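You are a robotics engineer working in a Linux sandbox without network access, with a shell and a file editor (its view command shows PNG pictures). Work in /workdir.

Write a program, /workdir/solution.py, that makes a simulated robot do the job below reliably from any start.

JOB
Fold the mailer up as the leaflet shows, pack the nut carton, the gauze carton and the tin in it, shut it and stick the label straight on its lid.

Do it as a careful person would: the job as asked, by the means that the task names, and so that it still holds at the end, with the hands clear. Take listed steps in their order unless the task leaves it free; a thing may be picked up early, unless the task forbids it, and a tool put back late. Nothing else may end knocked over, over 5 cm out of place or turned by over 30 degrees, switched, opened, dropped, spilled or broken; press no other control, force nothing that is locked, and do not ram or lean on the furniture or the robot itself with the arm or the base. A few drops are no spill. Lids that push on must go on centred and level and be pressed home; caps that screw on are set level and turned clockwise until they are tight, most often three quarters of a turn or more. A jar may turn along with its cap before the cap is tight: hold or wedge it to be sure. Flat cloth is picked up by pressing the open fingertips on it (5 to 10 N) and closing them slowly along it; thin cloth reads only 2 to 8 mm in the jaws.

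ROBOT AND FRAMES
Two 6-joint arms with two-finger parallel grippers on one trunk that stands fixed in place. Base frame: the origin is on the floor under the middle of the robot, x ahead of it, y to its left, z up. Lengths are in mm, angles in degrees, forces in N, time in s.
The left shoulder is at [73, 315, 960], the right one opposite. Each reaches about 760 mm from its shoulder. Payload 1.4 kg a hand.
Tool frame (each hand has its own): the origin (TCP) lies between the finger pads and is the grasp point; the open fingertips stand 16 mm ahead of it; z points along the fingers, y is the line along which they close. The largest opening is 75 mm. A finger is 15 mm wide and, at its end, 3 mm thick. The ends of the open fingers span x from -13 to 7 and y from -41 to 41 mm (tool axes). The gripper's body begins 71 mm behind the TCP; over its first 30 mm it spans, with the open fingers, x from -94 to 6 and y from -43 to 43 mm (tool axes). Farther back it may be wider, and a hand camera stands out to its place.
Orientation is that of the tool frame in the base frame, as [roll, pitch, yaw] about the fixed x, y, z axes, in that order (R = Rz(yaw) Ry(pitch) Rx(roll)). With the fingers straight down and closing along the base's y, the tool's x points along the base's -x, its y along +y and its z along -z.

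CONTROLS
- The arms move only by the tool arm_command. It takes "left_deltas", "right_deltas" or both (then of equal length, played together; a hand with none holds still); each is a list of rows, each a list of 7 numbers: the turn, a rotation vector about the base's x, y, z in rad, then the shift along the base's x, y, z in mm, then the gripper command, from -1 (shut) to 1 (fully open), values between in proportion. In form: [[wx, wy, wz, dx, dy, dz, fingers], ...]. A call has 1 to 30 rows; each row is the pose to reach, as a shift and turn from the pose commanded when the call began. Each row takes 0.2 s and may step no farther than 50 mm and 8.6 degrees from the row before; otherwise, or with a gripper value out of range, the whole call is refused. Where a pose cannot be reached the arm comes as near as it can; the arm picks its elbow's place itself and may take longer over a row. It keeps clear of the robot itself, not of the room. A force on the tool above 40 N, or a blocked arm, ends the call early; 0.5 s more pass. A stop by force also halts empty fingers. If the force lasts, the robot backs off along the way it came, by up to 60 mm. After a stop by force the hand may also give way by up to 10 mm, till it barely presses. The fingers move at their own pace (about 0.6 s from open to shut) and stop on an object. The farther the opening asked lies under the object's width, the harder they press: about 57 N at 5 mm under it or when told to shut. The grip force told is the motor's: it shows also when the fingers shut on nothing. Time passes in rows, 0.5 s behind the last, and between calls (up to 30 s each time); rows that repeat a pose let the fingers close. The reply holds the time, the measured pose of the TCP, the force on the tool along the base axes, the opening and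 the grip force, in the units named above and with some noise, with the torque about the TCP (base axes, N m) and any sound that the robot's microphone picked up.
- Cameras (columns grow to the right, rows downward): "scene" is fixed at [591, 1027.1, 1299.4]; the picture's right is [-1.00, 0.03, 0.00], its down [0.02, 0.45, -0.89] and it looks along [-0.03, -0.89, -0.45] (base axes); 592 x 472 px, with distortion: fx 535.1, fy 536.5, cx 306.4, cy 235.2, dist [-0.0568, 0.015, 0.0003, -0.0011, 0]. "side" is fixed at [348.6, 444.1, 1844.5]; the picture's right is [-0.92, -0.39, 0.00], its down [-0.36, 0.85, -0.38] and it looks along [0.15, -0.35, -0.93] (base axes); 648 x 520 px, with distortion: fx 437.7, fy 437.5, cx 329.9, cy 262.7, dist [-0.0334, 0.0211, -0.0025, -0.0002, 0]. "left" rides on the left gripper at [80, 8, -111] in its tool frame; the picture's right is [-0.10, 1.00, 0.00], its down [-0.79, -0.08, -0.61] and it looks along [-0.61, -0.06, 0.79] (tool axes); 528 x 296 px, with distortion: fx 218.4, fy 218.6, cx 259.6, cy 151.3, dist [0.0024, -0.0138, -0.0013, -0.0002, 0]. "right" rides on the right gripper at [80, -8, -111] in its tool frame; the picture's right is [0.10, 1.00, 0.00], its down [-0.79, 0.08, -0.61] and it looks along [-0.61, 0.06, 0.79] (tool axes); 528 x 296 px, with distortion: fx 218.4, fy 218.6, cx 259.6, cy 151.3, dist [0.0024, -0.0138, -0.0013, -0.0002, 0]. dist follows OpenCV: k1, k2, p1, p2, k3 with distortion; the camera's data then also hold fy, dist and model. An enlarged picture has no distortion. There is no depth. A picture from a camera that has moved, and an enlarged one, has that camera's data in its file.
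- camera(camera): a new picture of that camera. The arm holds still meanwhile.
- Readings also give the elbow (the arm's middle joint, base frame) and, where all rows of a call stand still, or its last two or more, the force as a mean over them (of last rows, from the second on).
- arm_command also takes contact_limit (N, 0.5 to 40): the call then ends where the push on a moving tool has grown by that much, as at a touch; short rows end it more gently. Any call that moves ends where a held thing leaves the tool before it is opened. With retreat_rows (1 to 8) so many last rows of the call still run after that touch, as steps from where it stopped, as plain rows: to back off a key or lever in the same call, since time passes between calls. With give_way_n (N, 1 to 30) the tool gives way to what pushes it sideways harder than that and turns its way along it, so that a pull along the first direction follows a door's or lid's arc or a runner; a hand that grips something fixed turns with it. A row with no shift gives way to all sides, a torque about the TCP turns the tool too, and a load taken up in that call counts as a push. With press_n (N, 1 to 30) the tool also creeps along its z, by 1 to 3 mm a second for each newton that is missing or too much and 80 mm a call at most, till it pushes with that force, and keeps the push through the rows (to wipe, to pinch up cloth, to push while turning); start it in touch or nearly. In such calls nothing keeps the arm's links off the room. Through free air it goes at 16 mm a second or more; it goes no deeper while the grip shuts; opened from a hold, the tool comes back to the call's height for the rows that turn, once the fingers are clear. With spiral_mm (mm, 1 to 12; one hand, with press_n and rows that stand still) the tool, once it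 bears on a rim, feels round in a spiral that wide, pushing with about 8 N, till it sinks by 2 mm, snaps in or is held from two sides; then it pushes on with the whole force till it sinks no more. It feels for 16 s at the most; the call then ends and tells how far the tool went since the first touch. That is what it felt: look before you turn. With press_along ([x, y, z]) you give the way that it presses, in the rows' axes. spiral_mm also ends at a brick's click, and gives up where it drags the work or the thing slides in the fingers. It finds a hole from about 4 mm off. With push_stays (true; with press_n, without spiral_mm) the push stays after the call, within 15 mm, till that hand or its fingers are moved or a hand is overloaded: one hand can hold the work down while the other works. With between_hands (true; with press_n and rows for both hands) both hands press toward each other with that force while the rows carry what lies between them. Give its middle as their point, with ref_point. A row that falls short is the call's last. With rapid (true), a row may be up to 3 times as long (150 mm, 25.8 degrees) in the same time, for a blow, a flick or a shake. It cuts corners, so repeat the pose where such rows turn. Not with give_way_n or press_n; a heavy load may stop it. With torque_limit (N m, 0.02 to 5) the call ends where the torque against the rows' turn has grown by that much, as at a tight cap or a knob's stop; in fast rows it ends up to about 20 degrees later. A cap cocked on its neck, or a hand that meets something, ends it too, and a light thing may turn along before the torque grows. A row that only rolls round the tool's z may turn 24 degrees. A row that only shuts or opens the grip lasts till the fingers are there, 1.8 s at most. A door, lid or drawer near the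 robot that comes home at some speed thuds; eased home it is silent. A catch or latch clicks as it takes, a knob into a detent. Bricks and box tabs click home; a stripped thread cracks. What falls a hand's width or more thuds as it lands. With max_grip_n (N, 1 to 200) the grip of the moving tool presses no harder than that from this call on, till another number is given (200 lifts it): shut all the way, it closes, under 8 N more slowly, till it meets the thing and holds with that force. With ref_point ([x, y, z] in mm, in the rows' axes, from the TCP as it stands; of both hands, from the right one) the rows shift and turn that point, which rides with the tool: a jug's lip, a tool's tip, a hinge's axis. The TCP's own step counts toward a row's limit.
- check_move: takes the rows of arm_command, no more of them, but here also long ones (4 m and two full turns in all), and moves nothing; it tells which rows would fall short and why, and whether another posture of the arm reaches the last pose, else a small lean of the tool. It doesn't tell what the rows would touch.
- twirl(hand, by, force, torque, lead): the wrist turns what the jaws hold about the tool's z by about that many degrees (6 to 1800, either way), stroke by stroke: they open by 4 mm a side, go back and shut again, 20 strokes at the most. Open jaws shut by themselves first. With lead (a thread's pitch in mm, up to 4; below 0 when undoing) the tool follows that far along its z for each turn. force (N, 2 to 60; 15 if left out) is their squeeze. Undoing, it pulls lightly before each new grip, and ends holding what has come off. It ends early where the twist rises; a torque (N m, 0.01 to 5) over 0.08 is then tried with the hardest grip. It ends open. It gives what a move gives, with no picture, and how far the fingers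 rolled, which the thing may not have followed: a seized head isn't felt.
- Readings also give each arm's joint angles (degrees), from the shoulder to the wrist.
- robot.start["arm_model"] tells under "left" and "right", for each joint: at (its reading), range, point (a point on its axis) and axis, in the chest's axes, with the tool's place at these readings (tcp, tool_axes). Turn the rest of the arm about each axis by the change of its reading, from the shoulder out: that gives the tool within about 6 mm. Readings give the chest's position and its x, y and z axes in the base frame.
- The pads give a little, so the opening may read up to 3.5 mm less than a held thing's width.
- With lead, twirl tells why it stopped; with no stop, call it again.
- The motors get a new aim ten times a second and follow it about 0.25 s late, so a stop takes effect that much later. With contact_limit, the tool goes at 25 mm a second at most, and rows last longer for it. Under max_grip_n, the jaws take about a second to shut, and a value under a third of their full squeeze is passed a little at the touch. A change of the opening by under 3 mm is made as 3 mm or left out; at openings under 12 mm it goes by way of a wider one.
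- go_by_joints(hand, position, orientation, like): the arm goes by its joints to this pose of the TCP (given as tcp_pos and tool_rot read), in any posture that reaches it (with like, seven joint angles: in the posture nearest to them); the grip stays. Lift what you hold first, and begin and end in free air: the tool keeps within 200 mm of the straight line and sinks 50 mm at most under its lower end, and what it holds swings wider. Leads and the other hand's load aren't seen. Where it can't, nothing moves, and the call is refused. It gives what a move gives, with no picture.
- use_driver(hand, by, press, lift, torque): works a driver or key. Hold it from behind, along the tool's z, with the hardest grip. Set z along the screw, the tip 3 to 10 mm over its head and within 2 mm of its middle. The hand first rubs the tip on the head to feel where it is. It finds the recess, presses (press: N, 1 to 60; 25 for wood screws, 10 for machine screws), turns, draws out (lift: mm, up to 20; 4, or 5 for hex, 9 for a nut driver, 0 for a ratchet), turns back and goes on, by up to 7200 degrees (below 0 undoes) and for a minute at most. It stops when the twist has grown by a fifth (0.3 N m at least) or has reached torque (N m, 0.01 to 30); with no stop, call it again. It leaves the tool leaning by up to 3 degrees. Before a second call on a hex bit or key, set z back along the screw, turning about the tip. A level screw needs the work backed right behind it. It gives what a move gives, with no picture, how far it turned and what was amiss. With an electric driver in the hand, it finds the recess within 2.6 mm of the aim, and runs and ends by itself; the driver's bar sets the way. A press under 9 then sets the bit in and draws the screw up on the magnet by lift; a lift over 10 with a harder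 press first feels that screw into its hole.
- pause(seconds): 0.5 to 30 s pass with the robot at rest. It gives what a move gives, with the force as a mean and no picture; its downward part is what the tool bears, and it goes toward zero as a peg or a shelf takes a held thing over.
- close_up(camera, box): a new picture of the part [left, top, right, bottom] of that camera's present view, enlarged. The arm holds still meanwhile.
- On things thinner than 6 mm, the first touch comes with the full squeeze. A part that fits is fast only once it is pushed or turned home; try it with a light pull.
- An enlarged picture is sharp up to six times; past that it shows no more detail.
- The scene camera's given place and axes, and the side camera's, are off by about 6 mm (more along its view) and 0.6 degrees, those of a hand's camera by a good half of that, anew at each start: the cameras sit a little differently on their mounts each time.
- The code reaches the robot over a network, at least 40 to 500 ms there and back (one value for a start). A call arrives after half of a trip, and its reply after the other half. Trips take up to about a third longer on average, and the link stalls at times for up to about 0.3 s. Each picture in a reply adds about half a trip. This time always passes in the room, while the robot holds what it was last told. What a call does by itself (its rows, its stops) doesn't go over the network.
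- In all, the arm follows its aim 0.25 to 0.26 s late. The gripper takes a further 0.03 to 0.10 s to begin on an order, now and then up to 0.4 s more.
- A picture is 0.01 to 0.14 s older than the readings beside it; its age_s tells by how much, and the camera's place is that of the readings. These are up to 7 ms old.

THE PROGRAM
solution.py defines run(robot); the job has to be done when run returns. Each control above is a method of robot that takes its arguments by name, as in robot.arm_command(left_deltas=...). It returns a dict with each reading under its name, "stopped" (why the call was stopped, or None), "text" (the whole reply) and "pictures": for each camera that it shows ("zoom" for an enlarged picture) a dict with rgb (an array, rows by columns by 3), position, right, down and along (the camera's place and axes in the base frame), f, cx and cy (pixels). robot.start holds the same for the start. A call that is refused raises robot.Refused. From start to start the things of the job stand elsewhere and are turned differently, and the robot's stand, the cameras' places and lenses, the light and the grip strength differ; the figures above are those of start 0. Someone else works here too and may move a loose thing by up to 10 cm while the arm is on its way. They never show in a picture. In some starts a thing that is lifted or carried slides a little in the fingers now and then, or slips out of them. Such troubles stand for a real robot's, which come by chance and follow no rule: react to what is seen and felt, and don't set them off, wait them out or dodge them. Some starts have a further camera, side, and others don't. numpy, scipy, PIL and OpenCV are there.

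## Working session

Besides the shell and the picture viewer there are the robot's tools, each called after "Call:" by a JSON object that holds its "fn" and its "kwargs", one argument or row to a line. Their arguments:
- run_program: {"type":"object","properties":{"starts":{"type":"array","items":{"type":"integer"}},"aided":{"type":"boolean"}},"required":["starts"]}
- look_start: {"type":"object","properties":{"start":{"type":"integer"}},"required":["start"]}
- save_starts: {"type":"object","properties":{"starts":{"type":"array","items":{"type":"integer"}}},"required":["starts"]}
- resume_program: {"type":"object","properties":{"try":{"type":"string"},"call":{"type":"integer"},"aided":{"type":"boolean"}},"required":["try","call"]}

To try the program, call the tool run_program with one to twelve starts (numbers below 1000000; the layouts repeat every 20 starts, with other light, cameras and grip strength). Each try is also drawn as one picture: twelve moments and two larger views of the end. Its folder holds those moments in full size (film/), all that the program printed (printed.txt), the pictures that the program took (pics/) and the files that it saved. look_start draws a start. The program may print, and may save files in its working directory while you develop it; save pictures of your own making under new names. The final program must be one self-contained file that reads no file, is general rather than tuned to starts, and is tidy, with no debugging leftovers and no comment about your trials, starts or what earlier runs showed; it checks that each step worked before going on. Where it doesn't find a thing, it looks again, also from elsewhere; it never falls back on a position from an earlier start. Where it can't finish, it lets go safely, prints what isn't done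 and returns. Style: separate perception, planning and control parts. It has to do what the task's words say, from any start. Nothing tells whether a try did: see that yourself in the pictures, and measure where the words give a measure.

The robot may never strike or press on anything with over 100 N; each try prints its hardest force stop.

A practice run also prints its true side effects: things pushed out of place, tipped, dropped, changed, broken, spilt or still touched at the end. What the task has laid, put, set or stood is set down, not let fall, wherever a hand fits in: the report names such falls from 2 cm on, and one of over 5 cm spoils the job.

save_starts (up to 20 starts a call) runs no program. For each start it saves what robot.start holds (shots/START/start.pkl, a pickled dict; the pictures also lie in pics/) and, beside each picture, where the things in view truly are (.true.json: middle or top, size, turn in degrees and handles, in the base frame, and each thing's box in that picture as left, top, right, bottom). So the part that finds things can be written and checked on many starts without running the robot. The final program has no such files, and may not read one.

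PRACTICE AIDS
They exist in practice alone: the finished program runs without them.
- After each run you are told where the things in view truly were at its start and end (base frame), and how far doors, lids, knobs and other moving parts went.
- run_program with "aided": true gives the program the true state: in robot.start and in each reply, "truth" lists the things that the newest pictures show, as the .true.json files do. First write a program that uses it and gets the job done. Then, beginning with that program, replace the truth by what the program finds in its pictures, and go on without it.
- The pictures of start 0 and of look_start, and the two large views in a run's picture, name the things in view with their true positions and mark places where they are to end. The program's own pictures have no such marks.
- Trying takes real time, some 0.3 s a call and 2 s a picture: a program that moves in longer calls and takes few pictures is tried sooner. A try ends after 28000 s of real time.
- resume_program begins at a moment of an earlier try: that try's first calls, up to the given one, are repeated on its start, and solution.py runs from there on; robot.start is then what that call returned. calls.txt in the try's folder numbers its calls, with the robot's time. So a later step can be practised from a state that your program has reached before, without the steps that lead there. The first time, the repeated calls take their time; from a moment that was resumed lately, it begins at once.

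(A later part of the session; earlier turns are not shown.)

```bash
cd /workdir && cat > /tmp/o.py <<'E'
from lib import *
import glob
exec(open('/tmp/f.py').read())
def offline(run,ck,place=None,**folds):
    d=pickle.load(open(glob.glob(f'runs/{run}*/ck_{ck}_*')[0],'rb'));w=World();w.__dict__.update(d['world']);MOUNTS.update(d['mounts'])
    if place: w.x[[0,1,5]]=place
    for k,v in folds.items(): w.expect(k,v)
    class J: world=w;planner=Planner(w)
    return w,J
E
python3 - <<'E'
exec(open('/tmp/o.py').read())
for pl in ((394,0,-90),(394,110,-90)):
    w,j=offline('037','pried',pl,tilt=0,back=87,front=88)
    feas(j,'left',*earing(w,'back_earL',154),every=1)
E
```

```text
0 63 27 z [ 0.5 -0.2] [0.8 0.4] camaz [ 0  7 17  3  0  0  0  0]
1 106 60 z [ 0.3 -0.3] [0.8 0.6] camaz [ 0 14 29 14  3  0  0  0]
2 104 61 z [ 0.3 -0.3] [0.8 0.7] camaz [ 0  8 29 20  3  0  1  0]
3 97 60 z [ 0.3 -0.3] [0.8 0.7] camaz [ 0  5 27 23  2  0  3  0]
4 98 52 z [ 0.2 -0.3] [0.8 0.7] camaz [ 0  1 24 20  2  0  4  1]
5 81 40 z [ 0.3 -0.3] [0.8 0.7] camaz [ 0  0 19 12  3  0  3  3]
6 17 7 z [0.4 0.1] [0.8 0.7] camaz [0 0 6 0 0 0 0 1]
7 28 8 z [0.2 0.3] [0.8 0.7] camaz [0 0 8 0 0 0 0 0]
8 14 2 z [0.6 0.4] [0.6 0.6] camaz [0 0 2 0 0 0 0 0]
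9 3 1 z [0.6 0.4] [0.6 0.4] camaz [0 0 1 0 0 0 0 0]
10 2 1 z [0.7 0.3] [0.7 0.3] camaz [0 0 0 0 0 0 0 1]
11 none
12 5 1 z [0.7 0.3] [0.7 0.3] camaz [0 0 0 0 0 0 0 1]
13 17 2 z [0.6 0.4] [0.6 0.6] camaz [0 0 2 0 0 0 0 0]
14 20 9 z [0.2 0.3] [0.8 0.7] camaz [0 0 9 0 0 0 0 0]
0 47 21 z [ 0.5 -0.2] [0.8 0.4] camaz [ 0  3 14  3  1  0  0  0]
1 102 52 z [ 0.3 -0.3] [0.8 0.6] camaz [ 0  8 25 14  5  0  0  0]
2 103 60 z [ 0.3 -0.3] [0.8 0.7] camaz [ 0  5 27 20  8  0  0  0]
3 101 64 z [ 0.3 -0.3] [0.8 0.7] camaz [ 0  3 27 23 11  0  0  0]
4 101 54 z [ 0.2 -0.3] [0.8 0.7] camaz [ 0  1 24 21  8  0  0  0]
5 83 40 z [ 0.3 -0.3] [0.8 0.7] camaz [ 0  0 19 12  7  0  0  2]
6 17 6 z [0.4 0.3] [0.8 0.7] camaz [0 0 6 0 0 0 0 0]
7 27 8 z [0.2 0.3] [0.8 0.7] camaz [0 0 8 0 0 0 0 0]
8 14 2 z [0.6 0.4] [0.6 0.6] camaz [0 0 2 0 0 0 0 0]
9 5 1 z [0.5 0.3] [0.5 0.3] camaz [0 0 0 1 0 0 0 0]
10 4 1 z [0.7 0.3] [0.7 0.3] camaz [0 0 0 0 0 0 0 1]
11 none
12 7 1 z [0.5 0.3] [0.5 0.3] camaz [0 0 0 1 0 0 0 0]
13 17 2 z [0.6 0.4] [0.6 0.6] camaz [0 0 2 0 0 0 0 0]
14 20 9 z [0.2 0.3] [0.8 0.7] camaz [0 0 9 0 0 0 0 0]
```

```bash
cd /workdir && python3 - <<'E'
exec(open('/tmp/o.py').read())
for f in (30,62):
    w,j=offline('037','pried',(394,0,-90),tilt=0,back=87,front=f)
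    G=w.ground[:3,:3];T=fan(facing(G @ (.3, .45, -1), G[:, 1]), range(-27, 28, 9), range(-36, 37, 9), range(-84, 85, 12), (.3, .3, .05))
    feas(j,'left',T,earing(w,'back_earL',154)[1][5:12],every=1)
E
```

```text
0 131 78 z [ 0.2 -0.1] [0.8 0.8] camaz [ 1  0 24 33  1  0 11  8]
1 34 11 z [0.2 0.2] [0.8 0.7] camaz [0 0 3 3 0 0 0 5]
2 72 20 z [0.2 0.2] [0.8 0.7] camaz [0 0 8 0 0 0 6 6]
3 83 33 z [-0.1  0.2] [0.8 0.7] camaz [ 1  0  3  9  0  0 11  9]
4 90 44 z [-0.2  0.2] [0.8 0.8] camaz [ 4  0  0 13  0  0  7 20]
5 94 44 z [-0.2  0.2] [0.8 0.8] camaz [ 0  0  0 13  0  0  5 26]
6 84 43 z [-0.1  0.3] [0.8 0.8] camaz [ 5  0  0  5  0  0  2 31]
0 124 70 z [ 0.2 -0.1] [0.8 0.8] camaz [ 1  0 25 28  1  0  8  7]
1 33 10 z [0.2 0.2] [0.8 0.8] camaz [0 0 4 3 0 0 0 3]
2 61 24 z [0.  0.1] [0.8 0.8] camaz [ 0  0 16  1  0  0  2  5]
3 62 16 z [-0.1  0.2] [0.7 0.8] camaz [1 0 7 6 0 0 0 2]
4 55 10 z [0.1 0.4] [0.7 0.5] camaz [2 0 0 5 0 0 0 3]
5 41 11 z [0.1 0.4] [0.7 0.5] camaz [0 0 0 3 0 0 0 8]
6 37 11 z [-0.1  0.5] [0.7 0.6] camaz [2 0 0 0 0 0 0 9]
```

```bash
cd /workdir && python3 - <<'E'
s=open('src/plan.py').read()
s=s.replace("fan(facing(G @ (-.6 * k, .35, -1), G[:, 1]), range(-36, 37, 9), range(-24, 25, 12), range(-84, 85, 12), (.3, .3, .05))","fan(facing(G @ (-.4 * k, .4, -1), G[:, 1]), range(-27, 28, 9), range(-27, 28, 9), range(-84, 85, 12), (.3, .3, .05))")
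s=s.replace("np.interp(a, (20, 80), (9, 0.5))","np.interp(a, (20, 105), (9, 0.5))")
open('src/plan.py','w').write(s)
s=open('src/job.py').read()
s=s.replace('''        rig.move({hand: [work[2], Goal(work[2].pose, 0, -8 * UP)]}, speed=4, turn=3)
        self.world.expect('front', 88, 2)
''','''        rig.move({hand: [Goal(work[1].pose, 0, -8 * UP)]})

    def lean(self, hand, angle):
        angles = np.linspace(self.world.folds['front'], angle, 4)
        poses = carrying(self.world, self.rig.goal[hand], 'front', [{'front': a} for a in angles])
        self.rig.move({hand: [Goal(P, 0, -8 * UP) for P in poses]}, speed=4, turn=3)
        self.world.expect('front', angle, 2)
''')
open('src/job.py','w').write(s)
s=open('/tmp/e.py').read()
s=s.replace("    j.ear('left','front_earL'","    j.lean('right',88);look();j.ear('left','front_earL'")
open('/tmp/e.py','w').write(s)
E
./mk.sh 037 pried < /tmp/e.py && ./fk.sh | tail -12
```

```text
resume 037_start1 call ['99', '206.8'] 206.8
plan 1s work z [ 0.   0.3 -0.9] x [-1.   0.1  0. ] -> [ 0.   0.5 -0.9] [-1.   0.1  0. ] hold [22. 85.  6.] z [-0.6 -0.2 -0.7] x [ 0.8 -0.1 -0.6]
plan 1s work z [ 0.9  0.3 -0.4] x [-0.  -0.8 -0.6] -> [ 0.8  0.1 -0.6] [-0.3 -0.8 -0.5] hold [149.   0.   4.] z [-0.5 -0.  -0.9] x [ 0. -1. -0.]
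plan 0s z[-0.6  0.4 -0.7] x[ 0.8  0.2 -0.5] g36 z[-0.6  0.4 -0.7] x[ 0.8  0.2 -0.5] g36
plan 0s z[ 0.5  0.2 -0.8] x[ 0.8 -0.4  0.4] g0 z[ 0.3  0.6 -0.7] x[ 0.9 -0.3  0.1] g0
   the left hand gets no farther than stage 11 of its stroke 15
   alone z [ 0.6 -0.1 -0.8] x [ 0.7 -0.2  0.6] [-60.2 -26.6  23. ]
  why left z [ 0.6  0.  -0.8] x [ 0.8 -0.2  0.6] [joint,self,room,arms] [ 12.   4. -10.   4.] at [0 0 0 0] of 1 q [ 17.1  37.8 127.9  -1.4  52.9  99.6]
     gap 0 {'front': (6, 1)}
  why left z [ 0.6  0.  -0.8] x [-0.5 -0.7 -0.5] [joint,self,room,arms] [ 49.  30. -13.  26.] at [0 0 0 0] of 1 q [ 25.3  33.5 117.    8.1  55.5 -10.8]
     gap 0 {'front': (2, 1), 'lid': (8, -7), 'wingL': (8, -11)}
EXC Failed('no clear pose for the left hand') [('run', 1605), ('ear', 1438), ('plan', 1530), ('plan', 1419), ('_why', 1548), ('_why', 1543), ('choose', 817)]
calls 49 sim 220.79999999999995 cpu 13.038541555404663
```

```bash
cd /workdir && python3 - <<'E'
s=open('src/plan.py').read()
s=s.replace("(20, 8) if m > 0 else (25, 25))","(20, 8) if m > 0 else (35, 35))")
s=s.replace("np.interp(a, (20, 105), (9, 0.5))","np.interp(a, (20, 105), (9, 0.5 if m > 0 else 7))")
s=s.replace("G @ (-.4 * k, .4, -1)","G @ (-.4 * k, .2 + .2 * m, -1)")
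open('src/plan.py','w').write(s)
E
./mk.sh 037 pried < /tmp/e.py && ./fk.sh | tail -8
```

```text
resume 037_start1 call ['99', '206.8'] 206.8
plan 1s work z [ 0.   0.3 -0.9] x [-1.   0.1  0. ] -> [ 0.   0.5 -0.9] [-1.   0.1  0. ] hold [22. 85.  6.] z [-0.6 -0.2 -0.7] x [ 0.8 -0.1 -0.6]
plan 1s work z [ 0.9  0.3 -0.4] x [-0.  -0.8 -0.6] -> [ 0.8  0.1 -0.6] [-0.3 -0.8 -0.5] hold [149.   0.   4.] z [-0.5 -0.  -0.9] x [ 0. -1. -0.]
plan 0s z[-0.6  0.4 -0.7] x[ 0.8  0.2 -0.5] g36 z[-0.6  0.4 -0.7] x[ 0.8  0.2 -0.5] g36
plan 0s z[ 0.5  0.2 -0.8] x[ 0.8 -0.4  0.4] g0 z[ 0.3  0.6 -0.7] x[ 0.9 -0.3  0.1] g0
plan 0s z[ 0.4  0.  -0.9] x[-0.9 -0.  -0.4] g0 z[ 0.6  0.  -0.8] x[-0.7  0.4 -0.6] g0
plan 0s z[ 0.3  0.4 -0.9] x[ 0.  -0.9 -0.4] g0 z[-0.   0.7 -0.7] x[ 0.  -0.7 -0.7] g50
calls 75 sim 319.09999999999997 cpu 4.825078010559082
```

Call:
{"fn": "resume_program", "kwargs": {
  "try": "037_start1",
  "call": 99,
  "aided": true
}}

```text
start 1: the program ran to its end; ended at 539 s after 108 calls; force stops 0; side effects: parcel front is still touched; picture: runs/049_start1/film.png
truly, at the start (base frame, mm): mailer middle [404.0, -60.0, 741.0], turned -97.0 degrees; nut carton middle [609.0, 330.0, 758.0], turned 74.0 degrees; mailer inside top [408.0, -60.0, 743.0], turned -97.0 degrees; gauze carton middle [537.0, 351.0, 758.0], turned 74.0 degrees; tin middle [462.0, 372.0, 758.0], turned 74.0 degrees; label middle [484.0, -322.0, 815.0], turned -72.0 degrees; mailer right inner wall middle [379.0, -259.0, 741.0], turned to 0.0 degrees (shut 90.0, open 0.0); mailer right wall top middle [384.0, -222.0, 741.0], turned to 0.0 degrees (shut 90.0, open 0.0); label feeder middle [522.0, -309.0, 777.0], turned -72.0 degrees; mailer right outer wall middle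 [388.0, -183.0, 741.0], turned to -0.0 degrees (shut 90.0, open 0.0); mailer right front ear middle [303.0, -157.0, 741.0], turned to -0.0 degrees (shut 90.0, open 0.0); mailer right back ear middle [478.0, -179.0, 741.0], turned to 0.0 degrees (shut 90.0, open 0.0); order parts board middle [537.0, 351.0, 745.0], turned 74.0 degrees; mailer right lid wing middle [567.0, -184.0, 741.0], turned to 0.0 degrees (shut 90.0, open 0.0); mailer front wall middle [315.0, -49.0, 741.0], turned to 0.0 degrees (shut 90.0, open 0.0)
truly, at the end (base frame, mm): mailer middle [374.0, -5.0, 741.0], turned -94.0 degrees; nut carton middle [609.0, 330.0, 758.0], turned 74.0 degrees; mailer inside top [378.0, -5.0, 743.0], turned -94.0 degrees; gauze carton middle [537.0, 351.0, 758.0], turned 74.0 degrees; tin middle [462.0, 372.0, 758.0], turned 74.0 degrees; label middle [484.0, -322.0, 815.0], turned -72.0 degrees; mailer front wall middle [321.0, -1.0, 777.0], turned to 91.0 degrees (shut 90.0, open 0.0); mailer right front ear middle [313.0, -110.0, 776.0], turned to 0.1 degrees (shut 90.0, open 0.0); mailer right outer wall middle [365.0, -128.0, 742.0], turned to 0.3 degrees (shut 90.0, open 0.0); mailer back wall middle [444.0, -10.0, 774.0], turned to 63.9 degrees (shut 90.0, open 0.0); mailer right wall top middle [363.0, -167.0, 742.0], turned to 0.9 degrees (shut 90.0, open 0.0); mailer left front ear middle [351.0, 81.0, 775.0], turned to 92.1 degrees (shut 90.0, open 0.0); mailer right back ear middle [436.0, -118.0, 772.0], turned to -1.4 degrees (shut 90.0, open 0.0); mailer right inner wall middle [360.0, -205.0, 743.0], turned to -0.0 degrees (shut 90.0, open 0.0); mailer left outer wall middle [382.0, 108.0, 768.0], turned to 46.9 degrees (shut 90.0, open 0.0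); mailer left back ear middle [430.0, 87.0, 782.0], turned to 64.5 degrees (shut 90.0, open 0.0)
truly, parts that move: mailer right inner wall turns from 90 (shut) to 0 (open) degrees: 0 at the start, 0 to 0 on the way, -0 at the end; mailer right wall top turns from 90 (shut) to 0 (open) degrees: 0 at the start, 0 to 1 on the way, 0.9 at the end; mailer right outer wall turns from 90 (shut) to 0 (open) degrees: -0 at the start, -0 to 2.7 on the way, 0.3 at the end; mailer right front ear turns from 90 (shut) to 0 (open) degrees: -0 at the start, -0 to 0.1 on the way, 0.1 at the end; mailer right back ear turns from 90 (shut) to 0 (open) degrees: 0 at the start, -13.4 to 0.7 on the way, -1.4 at the end; mailer right lid wing turns from 90 (shut) to 0 (open) degrees: 0 at the start, 0 to 1 on the way, 0.9 at the end; mailer front wall turns from 90 (shut) to 0 (open) degrees: 0 at the start, 0 to 105 on the way, 91 at the end; mailer left inner wall turns from 90 (shut) to 0 (open) degrees: 0 at the start, 0 to 23.4 on the way, 11.9 at the end
eL=58
look ?tuck ?oL ?tL ?iL ?wL ?wR M[0. -7. 1.] -0 0 F=91 B=62 beL=58
   saw [380.4  -4.9 -95.1] F=91 B=62 lid=2 beL=58
plan 0s z[ 0.4  0.  -0.9] x[-0.9 -0.  -0.4] g0 z[ 0.6 -0.1 -0.8] x[-0.8 -0.  -0.6] g0
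front_earL l[-125.5 -52.7 33.4] e[-4.6 9.2 -0.8] F[-0. -6. 3.] M[-1. -3. 1.] 0 0 feL=17 F=91 beL=58 B=62
front_earL l[-106.5 -25.8 31.8] e[1.3 9.1 0.2] F[-4. -5. 3.] M[-1. -3. 1.] 0 0 feL=89 F=91 beL=58 B=62
front_earL l[-71.4 -25.5 27.2] e[6.6 0.8 2.6] F[-0. 4. -2.] M[-1. -3. 1.] 0 0 feL=139 F=91 beL=58 B=62
front_earL l[-58.1 -30.1 28.9] e[-0.3 -2.9 0.9] F[-1. -3. 1.] M[-1. -4. 1.] 1 0 feL=151 F=91 beL=58 B=62
peak l[-57.7 -32.4 29.4] e[-0.7 -0.6 0.3] F[-1. -3. 1.] M[-2. -5. 1.] 1 0 feL=154 F=91 beL=58 B=62
look ?tuck ?oL ?tL ?iL ?wL ?wR M[-2. -5. 1.] 1 0 F=91 B=62 feL=92 beL=58
   saw [379.9  -4.9 -94.4] F=90 B=62 lid=2 feL=93 beL=58 beR=-2
tip r[-29.1 -50.4 113. ] e[8.6 -5. 2.8] F[6. -3. -0.] M[-35. -1. 59.] 0 40 F=90 B=63 feL=92 oL=39
look ?tuck ?beL ?oL ?tL ?iL ?wL M[-0. -7. 1.] 1 0 F=91 B=64 feL=92 beL=58 oL=39
   saw [377.7  -4.9 -93.8] F=91 B=64 lid=2 feL=93 beL=58 oL=39 beR=-2
plan 0s z[ 0.2  0.3 -0.9] x[-0.  -0.9 -0.3] g0 z[-0.   0.3 -0.9] x[ 0.  -0.9 -0.3] g50
roll l[-227.2 -9.5 46. ] e[16.2 1.8 3.5] F[-5. -4. 2.] M[-1. -5. 1.] -0 0 F=91 oL=18 B=64 feL=92
roll l[-163.6 -5.6 103.2] e[5.5 -1.1 -2.6] F[-2. -1. -1.] M[0. -4. 1.] -0 0 iL=15 F=91 tL=38 oL=29 beL=58 feL=92 B=64
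roll l[-93.3 -3.5 119.4] e[0.6 0.2 0.5] F[-3. -3. -1.] M[0. -4. 1.] -0 0 iL=14 F=91 tL=46 oL=61 feL=92 beL=74 B=64
roll l[-90.9 0.1 108.9] e[-9. 2.9 2.1] F[-3. -4. 1.] M[0. -4. 1.] -0 0 iL=14 F=91 tL=48 oL=77 feL=92 beL=83 B=64
roll l[-94.6 3.4 89.8] e[-5.1 1.1 1.7] F[-1. 0. 3.] M[0. -4. 1.] -0 0 iL=14 tL=60 F=91 oL=82 feL=92 beL=85 B=64
roll l[-103.8 3.5 71. ] e[4.2 1.2 -5. ] F[-2. -1. 9.] M[0. -4. 1.] -0 0 iL=14 tL=85 F=91 oL=75 feL=92 beL=82 B=64
roll l[-69.3 3.4 72.4] e[-1.6 -2.8 -19. ] F[-3. -5. 12.] M[0. -4. 1.] -0 0 iL=23 tL=79 F=91 oL=80 feL=92 beL=91 B=64
roll l[-75.9 4. 71.3] e[-2.2 -4. -33.9] F[1. -5. 26.] M[0. -4. 1.] -0 0 iL=23 tL=79 F=91 oL=81 feL=92 beL=85 B=64
roll l[-79. 3.7 71.7] e[-5.8 -4.9 -39.2] F[1. -5. 18.] M[0. -4. 1.] -0 0 tL=78 iL=18 F=91 oL=89 feL=92 beL=94 B=64
pinch 0.0 l[-77.2 6.2 72.3] e[-7.6 -7.4 -39.9] F[-2. -7. 26.] M[0. -4. 1.] -0 0 tL=80 iL=13 F=91 oL=90 feL=92 beL=98 B=64
look ?lid ?tuck ?tL ?iL ?wL ?wR M[0. -4. 1.] -0 0 F=91 B=64 feL=92 beL=64 oL=47 tL=57 iL=12
   saw [379.9  -5.6 -94.4] F=91 B=65 feL=93 beL=64 oL=46 tL=57 iL=11 beR=-2
```

```bash
cd /workdir && ./hd.sh
```

```text
plan 1s work z [ 0.   0.3 -0.9] x [-1.   0.1  0. ] -> [ 0.   0.5 -0.9] [-1.   0.1  0. ] hold [22. 85.  6.] z [-0.6 -0.2 -0.7] x [ 0.8 -0.1 -0.6]
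grip 2.6 l[-39.5 -23.6 137.3] e[0.2 3.5 3.7] F[3. 2. 0.] M[-2. 22. 48.] -0 59 B=59 F=4 oR=2
front l[-39.5 -31.3 49.4] e[-1.7 -6.2 -1. ] F[-2. -4. 4.] M[3. 2. 3.] -3 1 F=105 B=26
look ?B ?lid ?tuck ?beL ?wL ?wR M[-0. -16. 24.] -2 25 F=56 B=25 lid=4
   saw [378.4  -0.8 -93.3] tilt=24 F=56 B=23
plan 1s work z [ 0.9  0.3 -0.4] x [ 0.1 -0.9 -0.4] -> [ 0.8  0.1 -0.6] [-0.3 -0.8 -0.5] hold [149.   0.   4.] z [-0.5 -0.  -0.9] x [ 0. -1. -0.]
back l[-46.6 197.9 135.7] e[1.9 0.5 5.9] F[-1. 7. -1.] M[-2. -6. 5.] 0 3 oR=2 lid=3
back l[-43.5 3.4 191.6] e[2.4 -2.3 1.9] F[0. 5. -1.] M[-1. -7. 5.] 0 3 oR=2 lid=7 B=102
back l[-39. -54.9 103.6] e[-1.6 1.1 1.9] F[-1. -3. 1.] M[-1. -7. 1.] 0 0 lid=6 F=56
back l[-39. -7.6 53. ] e[-1.3 -10.2 -5.4] F[-1. 3. 7.] M[-1. -7. 1.] 0 0 beR=-6 lid=4 B=140 beL=-5
peak l[-38.8 -10.1 49.8] e[-1.5 -7.7 -2.2] F[-0. 3. 6.] M[-1. -7. 1.] 0 0 beR=-13 lid=4 B=143 beL=-13
look ?F ?B ?beL ?oL ?tL ?iL M[-3. -6. 2.] 0 0 F=56 B=83 beL=-13
   saw [376.5   0.7 -93.1] F=56 B=84 beL=-13 beR=-2
plan 0s z[-0.6  0.5 -0.7] x[ 0.8  0.3 -0.5] g36 z[-0.6  0.5 -0.7] x[ 0.8  0.3 -0.5] g36
grip 2.3 r[44.3 -72.3 29.8] e[4.4 -1. -4.2] F[0. -1. -1.] M[-0. -1. 2.] 0 0 F=55 B=82
look ?tuck ?beL ?oL ?tL ?iL ?wL M[-0. -1. 2.] 0 0 F=54 B=82
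   saw [379.9  -0.2 -93.2] F=54 B=82 beR=-2
plan 0s z[ 0.5  0.2 -0.8] x[ 0.7 -0.6  0.3] g0 z[ 0.4  0.6 -0.7] x[ 0.8 -0.5  0.1] g0
back_earL l[-128.6 43.8 16.5] e[-0.3 4.6 2.2] F[-2. 3. -2.] M[-1. -4. 3.] 0 1 beL=27 F=56 B=92
back_earL l[-100.6 21.7 21.8] e[1.3 -0. -0.7] F[-2. 3. -3.] M[-1. -4. 2.] 0 0 beL=78 F=54 B=86
back_earL l[-62.5 22.4 3.7] e[-0.4 8.2 6.4] F[-1. -0. 3.] M[2. -1. 1.] -1 0 beL=104 F=54 B=72
back_earL l[-51.5 35.8 6.6] e[0.1 -1.8 1.4] F[-3. -3. 2.] M[3. -1. 1.] -1 0 beL=104 F=54 B=51
peak l[-51.8 36.2 6.3] e[0.4 -2.3 1.7] F[-2. -3. 2.] M[3. -1. 1.] -1 0 beL=105 F=54 B=51
look ?lid ?tuck ?tL ?iL ?wL ?wR M[3. -1. 2.] -1 0 F=54 B=61 beL=58
   saw [384.3  -4.4 -94.6] F=52 B=61 lid=2 beL=58
look ?tuck ?oL ?tL ?iL ?wL ?wR M[0. -7. 1.] -0 0 F=91 B=62 beL=58
   saw [380.4  -4.9 -95.1] F
```

View /workdir/runs/049_start1/mont0.jpg

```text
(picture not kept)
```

```bash
cd /workdir
python3 - <<'E'
s=open('src/plan.py').read()
old=open('/tmp/src_048/plan.py').read()
a=s.index('def overfolding(');b=s.index('def rolling(')
new=old[old.index('def sweeping('):old.index('def tipping(')]+'''GRIPS = {'front': ('front', 45, -88, 24), 'back': ('lid', 50, 200, 45)}


def grasping(world, hand, wall, states):
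    """The fingers take a wall from above (the back wall by the lid), on the hand's own side, and carry it through
    these states."""
    panel, x, y, lean = GRIPS[wall]
    F, k = world.panels()[panel], -SIDE[hand]

    def path(R):
        pose, touch = placed(R, apply(F, (k * x, y, CARD / 2))), tuple(carried_by(panel))
        goals = [Goal(pose @ frame(p=-back * UP), 36, touch=touch) for back in (60, 0)]
        poses = carrying(world, pose, panel, [{}] + states)[1:]
        return goals + [Goal(P, 0, folds=folds, touch=touch, alone=True) for P, folds in zip(poses, states)]
    along = F[:3, :2] @ (-k * np.tan(np.radians(lean)), -np.sign(y))
    return fan(facing(along, F[:3, 2]), swings=range(-15, 16, 5), weights=(0, 5, 0)), path


def earing(world, name, angle):
    """The shut fingertips take an ear round its crease and ease it back."""
    k, m, G, now = ACROSS[name[-1]], 1 if name.startswith('back') else -1, world.ground[:3, :3], world.folds[name]

    def stage(a, force, end, R):
        F = world.panels(**{name: a})[name]
        pose = behind(F, name, (121 * k, 90 * m), (0, -m), 0, R)
        if pose is None or -apply(inverse(F) @ pose, foremost(R, F[:3, 2]))[2] > 8:
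            return []
        goal = Goal(pose, 0, force * F[:3, 2], {name: a}, (name,))
        return ([goal] + leaving(goal, F, (0, -m), 30, 14))[::end] if end else [goal]
    stages = [partial(stage, a, min(1.2, (a - now) / 25), -1 if a == now else 0)
              for a in np.linspace(now, angle, int((angle - now) / 15) + 2)]
    stages += [partial(stage, a, 0, int(a == 90)) for a in (130, 110, 90)]
    return fan(facing(G @ (-.4 * k, .2 + .2 * m, -1), G[:, 1]), range(-27, 28, 9), range(-27, 28, 9), range(-84, 85, 12), (.3, .3, .05)), stages


'''
open('src/plan.py','w').write(s[:a]+new+s[b:])
s=open('src/job.py').read()
a=s.index('    def overfold(');b=s.index('    def roll(')
s=s[:a]+'''    def plan(self, hand, stroke):
        return self.planner.choose(hand, *stroke, self.other_arm(hand))[1]

    def grasp(self, hand, wall, states):
        rig, work = self.rig, self.plan(hand, grasping(self.world, hand, wall, states))
        self.travel(hand, work[0])
        rig.move({hand: work[1:2]}, speed=8)
        rig.settle(hand)
        rig.move({hand: [Goal(work[1].pose, 0)]}, dwell=6, max_grip_n=40)
        self.trace(f'grip {rig.opening(hand)}', hand)
        rig.move({hand: [Goal(work[1].pose, 0, -8 * UP), Goal(work[2].pose, 0, -8 * UP)]}, speed=4, turn=3)
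        self.world.expect(wall, states[0][wall], 2)

    def release(self, hand):
        rig = self.rig
        rig.move({hand: [rig.tool(hand), Goal(rig.tool(hand), 36)]}, dwell=4)
        rig.move({hand: [rig.goal[hand] @ frame(p=-70 * UP)]}, speed=10)

    def ear(self, hand, name, angle):
        self.crease(hand, self.plan(hand, earing(self.world, name, angle)), name)

    def tip(self, hand, tag, angle):
        rig = self.rig
        poses = carrying(self.world, rig.goal[hand], 'base', [{'roll': a * ACROSS[tag]} for a in np.linspace(0, angle, 6)])
        rig.move({hand: [Goal(P, 0, -1.5 * UP) for P in poses]}, speed=6)
        rig.wait(10)
        self.trace('tip', hand)
        rig.move({hand: poses[::-1] + [Goal(poses[0], 0, -8 * UP)]}, speed=6)
        self.world.expect('outer' + tag, 0.5 * angle, 8)

'''+s[b:]
open('src/job.py','w').write(s)
s=open('src/dev.py').read()
s=s.replace("DevRig.fresh=got={k:r.known.get(k,w.folds[k]) for k in CREASES}\n        r.record(views,'look');r.say('look'+stale,[])","got=dict(r.fresh)\n        r.record(views,'look');r.say('look',[])")
s=s.replace("        for k,v in dict(got,tilt","        for k in CREASES: w.expect(k,None,max(2,w.doubt(k)))\n        for k,v in dict(got,tilt")
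open('src/dev.py','w').write(s)
E
cat >> /tmp/s.py <<'E'

def tools(w,r,j):
    W=r.wait
    def wait(t): W(t);r.snap(at=(0,0,60));r.snap('side',at=(0,0,60))
    r.wait=wait
    def ck(n):
        del r.wait;r.checkpoint(n);r.wait=wait
    def look(h='left'): j.travel(h,j.lookout(h));j.see([r.picture(h),r.picture('side',apply(w.ground,_block(-240,240,-130,130,0,240)))])
    return ck,look
E
cat /tmp/s.py - > /tmp/e.py <<'E'
@guarded
def run(robot):
    w,r,j=setup(robot);ck,look=tools(w,r,j)
    j.park('left');j.grasp('right','front',[dict(tilt=0,front=86)]);look()
    j.ear('left','front_earL',154);j.park('left');j.release('right');look();ck('ear')
    j.park('left');j.grasp('right','back',[dict(back=87),dict(back=87,roll=-52,outerL=52)]);look();ck('held')
    j.ear('left','back_earL',154);look();ck('ears')
    j.park('left');j.tip('right','L',52);look();ck('tipped')
    j.roll('left','L');look();r.snap();ck('rolled')
E
./mk.sh 041 back < /tmp/e.py && ./fk.sh
```

```text
resume 041_start1 call ['160', '412.6'] 412.6
plan 0s z[-0.4  0.2 -0.9] x[ 0.9  0.1 -0.4] g36 z[-0.4  0.2 -0.9] x[ 0.9  0.1 -0.4] g36
plan 0s z[ 0.4  0.  -0.9] x[-0.9 -0.  -0.4] g0 z[ 0.8 -0.  -0.7] x[-0.7 -0.  -0.8] g0
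  why right z [ 0.3 -0.  -1. ] x [-1.   0.  -0.3] [joint,self,room,arms] [-99.   0.   0.   0.] at [3 3 3 3] of 4 q None
     gap 0 {}
  why right z [-0.1 -0.  -1. ] x [ 1.  -0.  -0.1] [joint,self,room,arms] [-99.   0.   0.   0.] at [3 3 3 3] of 4 q None
     gap 0 {}
EXC Failed('no clear pose for the right hand') [('run', 1600), ('grasp', 1417), ('plan', 1524), ('plan', 1414), ('_why', 1538), ('choose', 817)]
calls 19 sim 59.600000000000016 cpu 0.891355037689209
```

```bash
cd /workdir && cat /tmp/s.py - > /tmp/e.py <<'E'
@guarded
def run(robot):
    w,r,j=setup(robot);ck,look=tools(w,r,j)
    j.park('left');j.grasp('right','back',[dict(tilt=0,back=84)]);look();ck('held')
    j.ear('left','back_earL',154);j.park('left');j.release('right');look();ck('ear')
    j.park('left');j.grasp('right','front',[dict(tilt=0,front=86),dict(front=86,roll=-52,outerL=52)]);look()
    j.ear('left','front_earL',154);j.park('left');j.tip('right','L',52);look();ck('tipped')
    j.park('left');j.release('right');j.grasp('right','back',[dict(tilt=0,back=88)]);look();ck('ready')
    j.roll('left','L');look();r.snap();ck('rolled')
E
./mk.sh 041 back < /tmp/e.py && ./fk.sh
```

```text
resume 041_start1 call ['160', '412.6'] 412.6
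plan 0s z[-0.6 -0.1 -0.8] x[-0.8  0.1  0.6] g36 z[-0.6 -0.1 -0.8] x[-0.8  0.1  0.6] g36
plan 0s z[ 0.5  0.  -0.9] x[ 0.9 -0.   0.5] g0 z[ 0.4  0.6 -0.7] x[ 0.9 -0.3  0.4] g0
  why right z [ 0.2  0.1 -1. ] x [1.  0.1 0.2] [joint,self,room,arms] [-15.  30.  15.  12.] at [3 3 2 3] of 4 q [ 56.4  70.4  20.2  99.   99.5 -31.4]
     gap 0 {}
  why right z [ 0.2  0.1 -1. ] x [-1.  -0.1 -0.2] [joint,self,room,arms] [-28.  14.  14.  14.] at [3 1 1 1] of 4 q [ 50.1  40.1  71.5  76.8 100.4 142.3]
     gap 36 {}
EXC Failed('no clear pose for the right hand') [('run', 1600), ('grasp', 1417), ('plan', 1524), ('plan', 1414), ('_why', 1538), ('choose', 817)]
calls 22 sim 73.60000000000001 cpu 1.1643738746643066
```

```bash
cd /workdir && sed -i "s/('front', 45, -88, 24)/('front', 50, -90, 35)/" src/plan.py && sed -i 's/52/48/g' /tmp/e.py && sed -i 's/flat_frame(482/flat_frame(522/' /tmp/e.py && ./mk.sh 041 back < /tmp/e.py && ./fk.sh
```

```text
resume 041_start1 call ['160', '412.6'] 412.6
plan 0s z[-0.6 -0.1 -0.8] x[-0.8  0.1  0.6] g36 z[-0.6 -0.1 -0.8] x[-0.8  0.1  0.6] g36
plan 0s z[ 0.5  0.  -0.9] x[ 0.9 -0.   0.5] g0 z[ 0.4  0.6 -0.7] x[ 0.9 -0.3  0.4] g0
plan 0s z[-0.6  0.1 -0.8] x[ 0.8  0.1 -0.6] g36 z[-0.6  0.1 -0.8] x[ 0.8  0.1 -0.6] g36
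plan 0s z[ 0.4  0.  -0.9] x[-0.9 -0.  -0.4] g0 z[ 0.6  0.  -0.8] x[-0.8  0.2 -0.6] g0
plan 0s z[-0.6 -0.  -0.8] x[-0.8  0.   0.6] g36 z[-0.6 -0.  -0.8] x[-0.8  0.   0.6] g36
   the left hand gets no farther than stage 17 of its stroke 18
   alone z [-0.   0.7 -0.7] x [ 0.  -0.7 -0.7] [-78.1   2.8  39.1]
  why left z [-0.   0.7 -0.7] x [ 0.  -0.7 -0.7] [joint,self,room,arms] [36.  6.  2.  6.] at [3 3 1 3] of 4 q [ 45.6   7.  135.6   2.9 116.   32.5]
     gap 14 {'front_earL': (2, 2)}
  why left z [ 0.   0.6 -0.8] x [ 0.  -0.8 -0.6] [joint,self,room,arms] [44. 22. -2. 22.] at [3 3 0 3] of 4 q [ 42.6   9.4 128.1  12.4 111.2  31.9]
     gap 32 {'tuck': (3, 1)}
EXC Failed('no clear pose for the left hand') [('run', 1603), ('roll', 1444), ('plan', 1524), ('plan', 1414), ('_why', 1543), ('_why', 1538), ('choose', 817)]
calls 55 sim 187.29999999999984 cpu 5.00202488899231
```

```bash
cd /workdir && sed -i "s/(k \* 233, 0), (-k, 0)/(k * 233, -10), (-k, 0)/" src/plan.py && sed -i 's/back=88/back=87/' /tmp/e.py && ./mk.sh 041 back < /tmp/e.py && ./fk.sh | tail -2
```

```text
resume 041_start1 call ['160', '412.6'] 412.6
plan 0s z[ 0.2  0.5 -0.9] x[ 0.  -0.9 -0.5] g0 z[-0.   0.7 -0.7] x[ 0.  -0.7 -0.7] g50
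calls 70 sim 226.89999999999984 cpu 2.652958393096924
```

Call:
{"fn": "resume_program", "kwargs": {
  "try": "041_start1",
  "call": 160,
  "aided": true
}}

```text
start 1: the program ran to its end; ended at 608 s after 75 calls; force stops 0; side effects: parcel lid is still touched; parcel right dust is still touched; picture: runs/050_start1/film.png
truly, at the start (base frame, mm): mailer middle [404.0, -60.0, 741.0], turned -97.0 degrees; nut carton middle [609.0, 330.0, 758.0], turned 74.0 degrees; mailer inside top [408.0, -60.0, 743.0], turned -97.0 degrees; gauze carton middle [537.0, 351.0, 758.0], turned 74.0 degrees; tin middle [462.0, 372.0, 758.0], turned 74.0 degrees; label middle [484.0, -322.0, 815.0], turned -72.0 degrees; mailer right inner wall middle [379.0, -259.0, 741.0], turned to 0.0 degrees (shut 90.0, open 0.0); mailer right wall top middle [384.0, -222.0, 741.0], turned to 0.0 degrees (shut 90.0, open 0.0); label feeder middle [522.0, -309.0, 777.0], turned -72.0 degrees; mailer right outer wall middle [388.0, -183.0, 741.0], turned to -0.0 degrees (shut 90.0, open 0.0); mailer right front ear middle [303.0, -157.0, 741.0], turned to -0.0 degrees (shut 90.0, open 0.0); mailer right back ear middle [478.0, -179.0, 741.0], turned to 0.0 degrees (shut 90.0, open 0.0); order parts board middle [537.0, 351.0, 745.0], turned 74.0 degrees; mailer right lid wing middle [567.0, -184.0, 741.0], turned to 0.0 degrees (shut 90.0, open 0.0); mailer front wall middle [315.0, -49.0, 741.0], turned to 0.0 degrees (shut 90.0, open 0.0)
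truly, at the end (base frame, mm): mailer middle [394.0, -2.0, 742.0], turned -95.0 degrees; nut carton middle [609.0, 330.0, 758.0], turned 74.0 degrees; mailer inside top [398.0, -2.0, 743.0], turned -95.0 degrees; gauze carton middle [537.0, 351.0, 758.0], turned 74.0 degrees; tin middle [462.0, 372.0, 758.0], turned 74.0 degrees; label middle [484.0, -322.0, 815.0], turned -72.0 degrees; mailer right lid wing middle [446.0, -110.0, 864.0], turned to 0.7 degrees (shut 90.0, open 0.0); mailer lid middle [456.0, -7.0, 865.0], turned to 2.5 degrees (shut 90.0, open 0.0); mailer tuck flap middle [459.0, -8.0, 949.0], turned to 1.2 degrees (shut 90.0, open 0.0); mailer right back ear middle [441.0, -115.0, 775.0], turned to -1.3 degrees (shut 90.0, open 0.0); mailer back wall middle [451.0, -7.0, 777.0], turned to 85.1 degrees (shut 90.0, open 0.0); mailer left lid wing middle [466.0, 95.0, 864.0], turned to 0.0 degrees (shut 90.0, open 0.0); mailer right front ear middle [327.0, -105.0, 775.0], turned to -0.8 degrees (shut 90.0, open 0.0); mailer right outer wall middle [383.0, -125.0, 742.0], turned to 0.2 degrees (shut 90.0, open 0.0); mailer front wall middle [337.0, 3.0, 776.0], turned to 84.1 degrees (shut 90.0, open 0.0); mailer left back ear middle [435.0, 78.0, 778.0], turned to 94.4 degrees (shut 90.0, open 0.0)
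truly, parts that move: mailer right inner wall turns from 90 (shut) to 0 (open) degrees: 0 at the start, 0 to 0.2 on the way, 0.2 at the end; mailer right wall top turns from 90 (shut) to 0 (open) degrees: 0 at the start, -0.2 to 0 on the way, -0.2 at the end; mailer right outer wall turns from 90 (shut) to 0 (open) degrees: -0 at the start, -0 to 0.4 on the way, 0.2 at the end; mailer right front ear turns from 90 (shut) to 0 (open) degrees: -0 at the start, -0.8 to -0 on the way, -0.8 at the end; mailer right back ear turns from 90 (shut) to 0 (open) degrees: 0 at the start, -1.4 to 0 on the way, -1.3 at the end; mailer right lid wing turns from 90 (shut) to 0 (open) degrees: 0 at the start, 0 to 0.8 on the way, 0.7 at the end; mailer front wall turns from 90 (shut) to 0 (open) degrees: 0 at the start, 0 to 86.7 on the way, 84.1 at the end; mailer left lid wing turns from 90 (shut) to 0 (open) degrees: 0 at the start, 0 to 0 on the way, 0 at the end
1 0 beL=22 lid=2
back_earL l[-96. 8.4 29.5] e[-2.2 15.2 6.1] F[-1. 2. -2.] M[-1. -6. 2.] 0 0 beL=86 lid=3 B=82
back_earL l[-66.7 32.1 34.3] e[0.1 1.3 0.5] F[0. 2. -3.] M[-1. -6. 2.] 0 0 beL=136 lid=3 B=82 F=84
back_earL l[-58.1 46.1 42.9] e[-3.7 -6.4 -7.8] F[-0. -0. -2.] M[-1. -6. 2.] 0 0 beL=162 B=82 lid=4 F=84
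peak l[-60.5 45.7 40.9] e[-1.3 -6. -5.8] F[-1. -1. -2.] M[-1. -6. 2.] 0 0 beL=160 B=82 lid=4 F=84
look M[-1. -6. 1.] 0 0 B=80
   saw [399.5  -5.5 -95.2] F=82 B=80 tuck=2 beL=95
plan 0s z[-0.6  0.1 -0.8] x[ 0.8  0.1 -0.6] g36 z[-0.6  0.1 -0.8] x[ 0.8  0.1 -0.6] g36
grip 2.3 r[54.9 -60. 34.6] e[-1.5 0.8 -1. ] F[-2. 2. -0.] M[-1. -6. 2.] 0 0 F=82 B=79
look M[-2. -6. 1.] 0 0 F=86 B=79
   saw [398.8  -4.9 -95.1] F=86 B=79 tuck=2 beL=95 beR=-2
plan 0s z[ 0.4 -0.  -0.9] x[-0.9  0.  -0.4] g0 z[ 0.5 -0.  -0.9] x[-0.8  0.2 -0.5] g0
front_earL l[-125.8 -57.4 33.1] e[-3.6 6.9 0.6] F[0. -5. 1.] M[-1. -4. 2.] -1 0 feL=11 F=86 beL=95
front_earL l[-111.8 -35.2 33.7] e[6.3 12. 2. ] F[-1. 2. 0.] M[0. -2. 2.] -2 0 feL=74 F=87 beL=95
front_earL l[-85.7 -30.3 34.5] e[16.7 2.1 -0.3] F[-3. 2. 0.] M[1. -2. 2.] -2 0 feL=144 F=87 beL=95
front_earL l[-61.4 -33.2 32.9] e[-0.7 -0.7 0.7] F[-1. -2. 1.] M[1. -2. 2.] -2 0 feL=168 F=87 beL=95 B=79
peak l[-61.2 -35.3 32.9] e[-0.9 1.5 0.7] F[-2. -2. 1.] M[0. -3. 2.] -1 0 feL=170 F=87 beL=95 B=79
tip r[-31.4 -53.7 126.9] e[5.5 -2.6 1.1] F[7. -3. -0.] M[-40. -0. 65.] -1 46 F=85 B=78 feL=101
look M[-2. -5. 2.] 0 0 F=86 B=78 feL=101
   saw [398.7  -3.4 -95.2] F=89 B=78 tuck=2 feL=102 beL=94 oL=23 beR=-3
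plan 0s z[-0.6 -0.2 -0.8] x[-0.8  0.1  0.6] g36 z[-0.6 -0.2 -0.8] x[-0.8  0.1  0.6] g36
grip 2.3 r[53.5 82.5 141.1] e[-0. 0.9 0.4] F[1. -4. 0.] M[-1. -5. 2.] 0 0 B=78 beL=94 F=84
look M[-1. -5. 2.] 0 0 lid=2 B=85 F=84 beL=94
   saw [398.9  -3.3 -95.3] F=82 B=85 lid=3 feL=100 beL=95 oL=22 iL=2
   the left hand gets no farther than stage 17 of its stroke 18
   alone z [-0.   0.6 -0.8] x [-0.  -0.8 -0.6] [-78.1  -6.4  39.5]
  why left z [-0.   0.7 -0.7] x [-0.  -0.7 -0.7] [joint,self,room,arms] [35.  2. -2.  2.] at [3 3 1 3] of 4 q [ 46.5   5.3 137.3   3.  116.2  32.9]
     gap 14 {'front_earL': (1, -2)}
  why left z [-0.   0.6 -0.8] x [-0.  -0.8 -0.6] [joint,self,room,arms] [42. 18. -3. 18.] at [3 3 1 3] of 4 q [ 43.3   7.6 130.   12.4 111.3  32.2]
     gap 14 {'front_earL': (1, -3)}
EXC Failed('no clear pose for the left hand') [('run', 1603), ('roll', 1444), ('plan', 1524), ('plan', 1414), ('_why', 1543), ('_why', 1538), ('choose', 817)]
```

```bash
cd /workdir && sed -i "s/gap, force \* F\[:3, 2\], folds, tuple(folds))/gap, force * F[:3, 2], folds,\n                    (*folds, 'front_ear' + tag, 'back_ear' + tag))/" src/plan.py && cat /tmp/s.py - > /tmp/e.py <<'E'
@guarded
def run(robot):
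    w,r,j=setup(robot);ck,look=tools(w,r,j)
    j.roll('left','L');look();r.snap();r.snap('side',at=(-60,0,40),w=100);ck('rolled')
E
./mk.sh 050 ready < /tmp/e.py && ./fk.sh
```

```text
resume 050_start1 call ['235', '608.2'] 608.2
plan 0s z[ 0.3  0.4 -0.9] x[-0.  -0.9 -0.4] g0 z[-0.   0.6 -0.8] x[-0.  -0.8 -0.6] g50
calls 15 sim 38.6 cpu 0.4066157341003418
```

Call:
{"fn": "resume_program", "kwargs": {
  "try": "050_start1",
  "call": 235,
  "aided": true
}}

```text
start 1: the program ran to its end; ended at 648 s after 20 calls; force stops 0; side effects: parcel lid is still touched; parcel right dust is still touched; picture: runs/051_start1/film.png
truly, at the start (base frame, mm): mailer middle [404.0, -60.0, 741.0], turned -97.0 degrees; nut carton middle [609.0, 330.0, 758.0], turned 74.0 degrees; mailer inside top [408.0, -60.0, 743.0], turned -97.0 degrees; gauze carton middle [537.0, 351.0, 758.0], turned 74.0 degrees; tin middle [462.0, 372.0, 758.0], turned 74.0 degrees; label middle [484.0, -322.0, 815.0], turned -72.0 degrees; mailer right inner wall middle [379.0, -259.0, 741.0], turned to 0.0 degrees (shut 90.0, open 0.0); mailer right wall top middle [384.0, -222.0, 741.0], turned to 0.0 degrees (shut 90.0, open 0.0); label feeder middle [522.0, -309.0, 777.0], turned -72.0 degrees; mailer right outer wall middle [388.0, -183.0, 741.0], turned to -0.0 degrees (shut 90.0, open 0.0); mailer right front ear middle [303.0, -157.0, 741.0], turned to -0.0 degrees (shut 90.0, open 0.0); mailer right back ear middle [478.0, -179.0, 741.0], turned to 0.0 degrees (shut 90.0, open 0.0); order parts board middle [537.0, 351.0, 745.0], turned 74.0 degrees; mailer right lid wing middle [567.0, -184.0, 741.0], turned to 0.0 degrees (shut 90.0, open 0.0);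 mailer front wall middle [315.0, -49.0, 741.0], turned to 0.0 degrees (shut 90.0, open 0.0)
truly, at the end (base frame, mm): mailer middle [393.0, -2.0, 742.0], turned -95.0 degrees; nut carton middle [609.0, 330.0, 758.0], turned 74.0 degrees; mailer inside top [397.0, -2.0, 743.0], turned -95.0 degrees; gauze carton middle [537.0, 351.0, 758.0], turned 74.0 degrees; tin middle [462.0, 372.0, 758.0], turned 74.0 degrees; label middle [484.0, -322.0, 815.0], turned -72.0 degrees; mailer right lid wing middle [446.0, -110.0, 864.0], turned to 0.7 degrees (shut 90.0, open 0.0); mailer lid middle [456.0, -7.0, 865.0], turned to 2.9 degrees (shut 90.0, open 0.0); mailer tuck flap middle [459.0, -8.0, 949.0], turned to 1.2 degrees (shut 90.0, open 0.0); mailer right back ear middle [441.0, -115.0, 775.0], turned to -1.3 degrees (shut 90.0, open 0.0); mailer back wall middle [450.0, -7.0, 777.0], turned to 84.5 degrees (shut 90.0, open 0.0); mailer left lid wing middle [465.0, 96.0, 864.0], turned to 0.0 degrees (shut 90.0, open 0.0); mailer right front ear middle [326.0, -105.0, 775.0], turned to -0.8 degrees (shut 90.0, open 0.0); mailer right outer wall middle [382.0, -125.0, 742.0], turned to 0.2 degrees (shut 90.0, open 0.0); mailer front wall middle [335.0, 3.0, 776.0], turned to 84.0 degrees (shut 90.0, open 0.0); mailer left inner wall middle [402.0, 98.0, 816.0], turned to 58.5 degrees (shut 90.0, open 0.0)
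truly, parts that move: mailer right inner wall turns from 90 (shut) to 0 (open) degrees: 0 at the start, 0 to 0.2 on the way, 0.2 at the end; mailer right wall top turns from 90 (shut) to 0 (open) degrees: 0 at the start, -0.2 to 0 on the way, -0.2 at the end; mailer right outer wall turns from 90 (shut) to 0 (open) degrees: -0 at the start, -0 to 0.4 on the way, 0.2 at the end; mailer right front ear turns from 90 (shut) to 0 (open) degrees: -0 at the start, -0.8 to -0 on the way, -0.8 at the end; mailer right back ear turns from 90 (shut) to 0 (open) degrees: 0 at the start, -1.4 to 0 on the way, -1.3 at the end; mailer right lid wing turns from 90 (shut) to 0 (open) degrees: 0 at the start, 0 to 0.8 on the way, 0.7 at the end; mailer front wall turns from 90 (shut) to 0 (open) degrees: 0 at the start, 0 to 86.7 on the way, 84 at the end; mailer left lid wing turns from 90 (shut) to 0 (open) degrees: 0 at the start, 0 to 0 on the way, 0 at the end
plan 0s z[ 0.3  0.4 -0.9] x[-0.  -0.9 -0.4] g0 z[-0.   0.6 -0.8] x[-0.  -0.8 -0.6] g50
roll l[-227.3 -18.4 13.7] e[1.7 0.5 0.3] F[-1. 3. -1.] M[-1. -5. 2.] 0 0 lid=2 oL=23 B=85 feL=101 beL=94
roll l[-193. -14.4 70. ] e[-1. -3.4 -3.8] F[-2. 0. -2.] M[-1. -5. 2.] 0 0 iL=4 tL=4 lid=2 oL=41 feL=101 beL=94
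roll l[-144.6 -15.3 107.1] e[-1.2 -2.1 -3. ] F[-1. 1. -2.] M[-1. -5. 2.] 0 0 iL=6 tL=7 lid=2 oL=61 feL=101 beL=94
roll l[-92.4 -15.2 116.2] e[-0.2 1.4 2.3] F[-3. -4. 1.] M[-1. -5. 2.] 0 0 iL=6 tL=6 lid=2 oL=85 feL=101 beL=94
roll l[-94.9 -10.5 104.9] e[-3.8 4.8 0.8] F[-1. 3. 1.] M[-1. -5. 1.] 0 0 iL=13 tL=19 lid=3 oL=91 feL=101 beL=103 F=84
roll l[-94.4 -6.3 84.4] e[-3.2 3. -0.8] F[2. 3. 1.] M[-1. -5. 1.] 0 0 iL=14 tL=44 lid=3 feL=101 oL=91 beL=104 F=84
roll l[-97.7 -5.2 52.1] e[0.5 2.9 4.7] F[0. 1. 4.] M[-1. -5. 1.] 0 0 tL=86 iL=12 feL=101 oL=88 beL=95 lid=3 F=84
roll l[-63.6 -4.9 56.8] e[-7.3 -5.1 -4. ] F[-1. -2. 3.] M[-1. -5. 1.] 0 0 iL=31 tL=79 oL=91 feL=106 beL=95 lid=3 F=85
roll l[-80.4 -8.2 34.9] e[2.3 -1.8 1.9] F[1. 1. 2.] M[-1. -5. 1.] 0 0 iL=60 oL=89 feL=89 tL=90 beL=89 lid=3 F=84 B=85
roll l[-81.2 -9.3 32.1] e[-3.6 -1.1 -0.1] F[1. 3. -2.] M[-2. -5. 2.] 0 0 iL=83 oL=89 feL=90 tL=84 beL=90 lid=3 F=84 B=85
pinch 8.6 l[-84.2 -9.4 33.7] e[-0.6 -1.1 -1.7] F[-1. 1. -3.] M[-1. -5. 2.] 0 0 iL=111 oL=90 feL=90 tL=69 beL=90 lid=3 F=84
look M[-1. -6. 2.] 0 0 lid=3 B=84 F=84 iL=58
   saw [398.   -3.  -95.1] F=83 B=84 lid=3 tuck=2 feL=100 beL=95 oL=90 tL=90 iL=58
```

View /workdir/runs/051_start1/mont0.jpg

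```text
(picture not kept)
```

```bash
cd /workdir && cat /tmp/s.py - > /tmp/e.py <<'E'
@guarded
def run(robot):
    w,r,j=setup(robot);ck,look=tools(w,r,j);h='left'
    work=j.plan(h,rolling(w,'L'));j.travel(h,work[0])
    r.move({h:work[1:-3]},speed=5);j.trace('roll',h);r.checkpoint('down',[g.pose for g in work[-3:]])
    P=work[-3].pose
    r.move({h:[Goal(frame(p=5*UP)@P,20)]},speed=2,dwell=3,max_grip_n=5);j.trace(f'g {r.opening(h)}',h)
    for dz,g in ((0,14),(-5,0),(-10,0),(-15,0)):
        r.move({h:[Goal(frame(p=dz*UP)@P,g)]},speed=.7,dwell=3);j.trace(f'g {r.opening(h)} {r.reply["left_finger_force"]}',h)
    r.move({h:[Goal(r.goal[h],30)]},dwell=6);j.trace('open',h)
E
./mk.sh 050 ready < /tmp/e.py && ./fk.sh
```

```text
resume 050_start1 call ['235', '608.2'] 608.2
plan 0s z[ 0.3  0.4 -0.9] x[-0.  -0.9 -0.4] g0 z[-0.   0.6 -0.8] x[-0.  -0.8 -0.6] g50
EXC AttributeError("Can't get local object 'tools.<locals>.wait'") [('run', 1600), ('checkpoint', 1508)]
calls 4 sim 21.900000000000002 cpu 0.352372407913208
```

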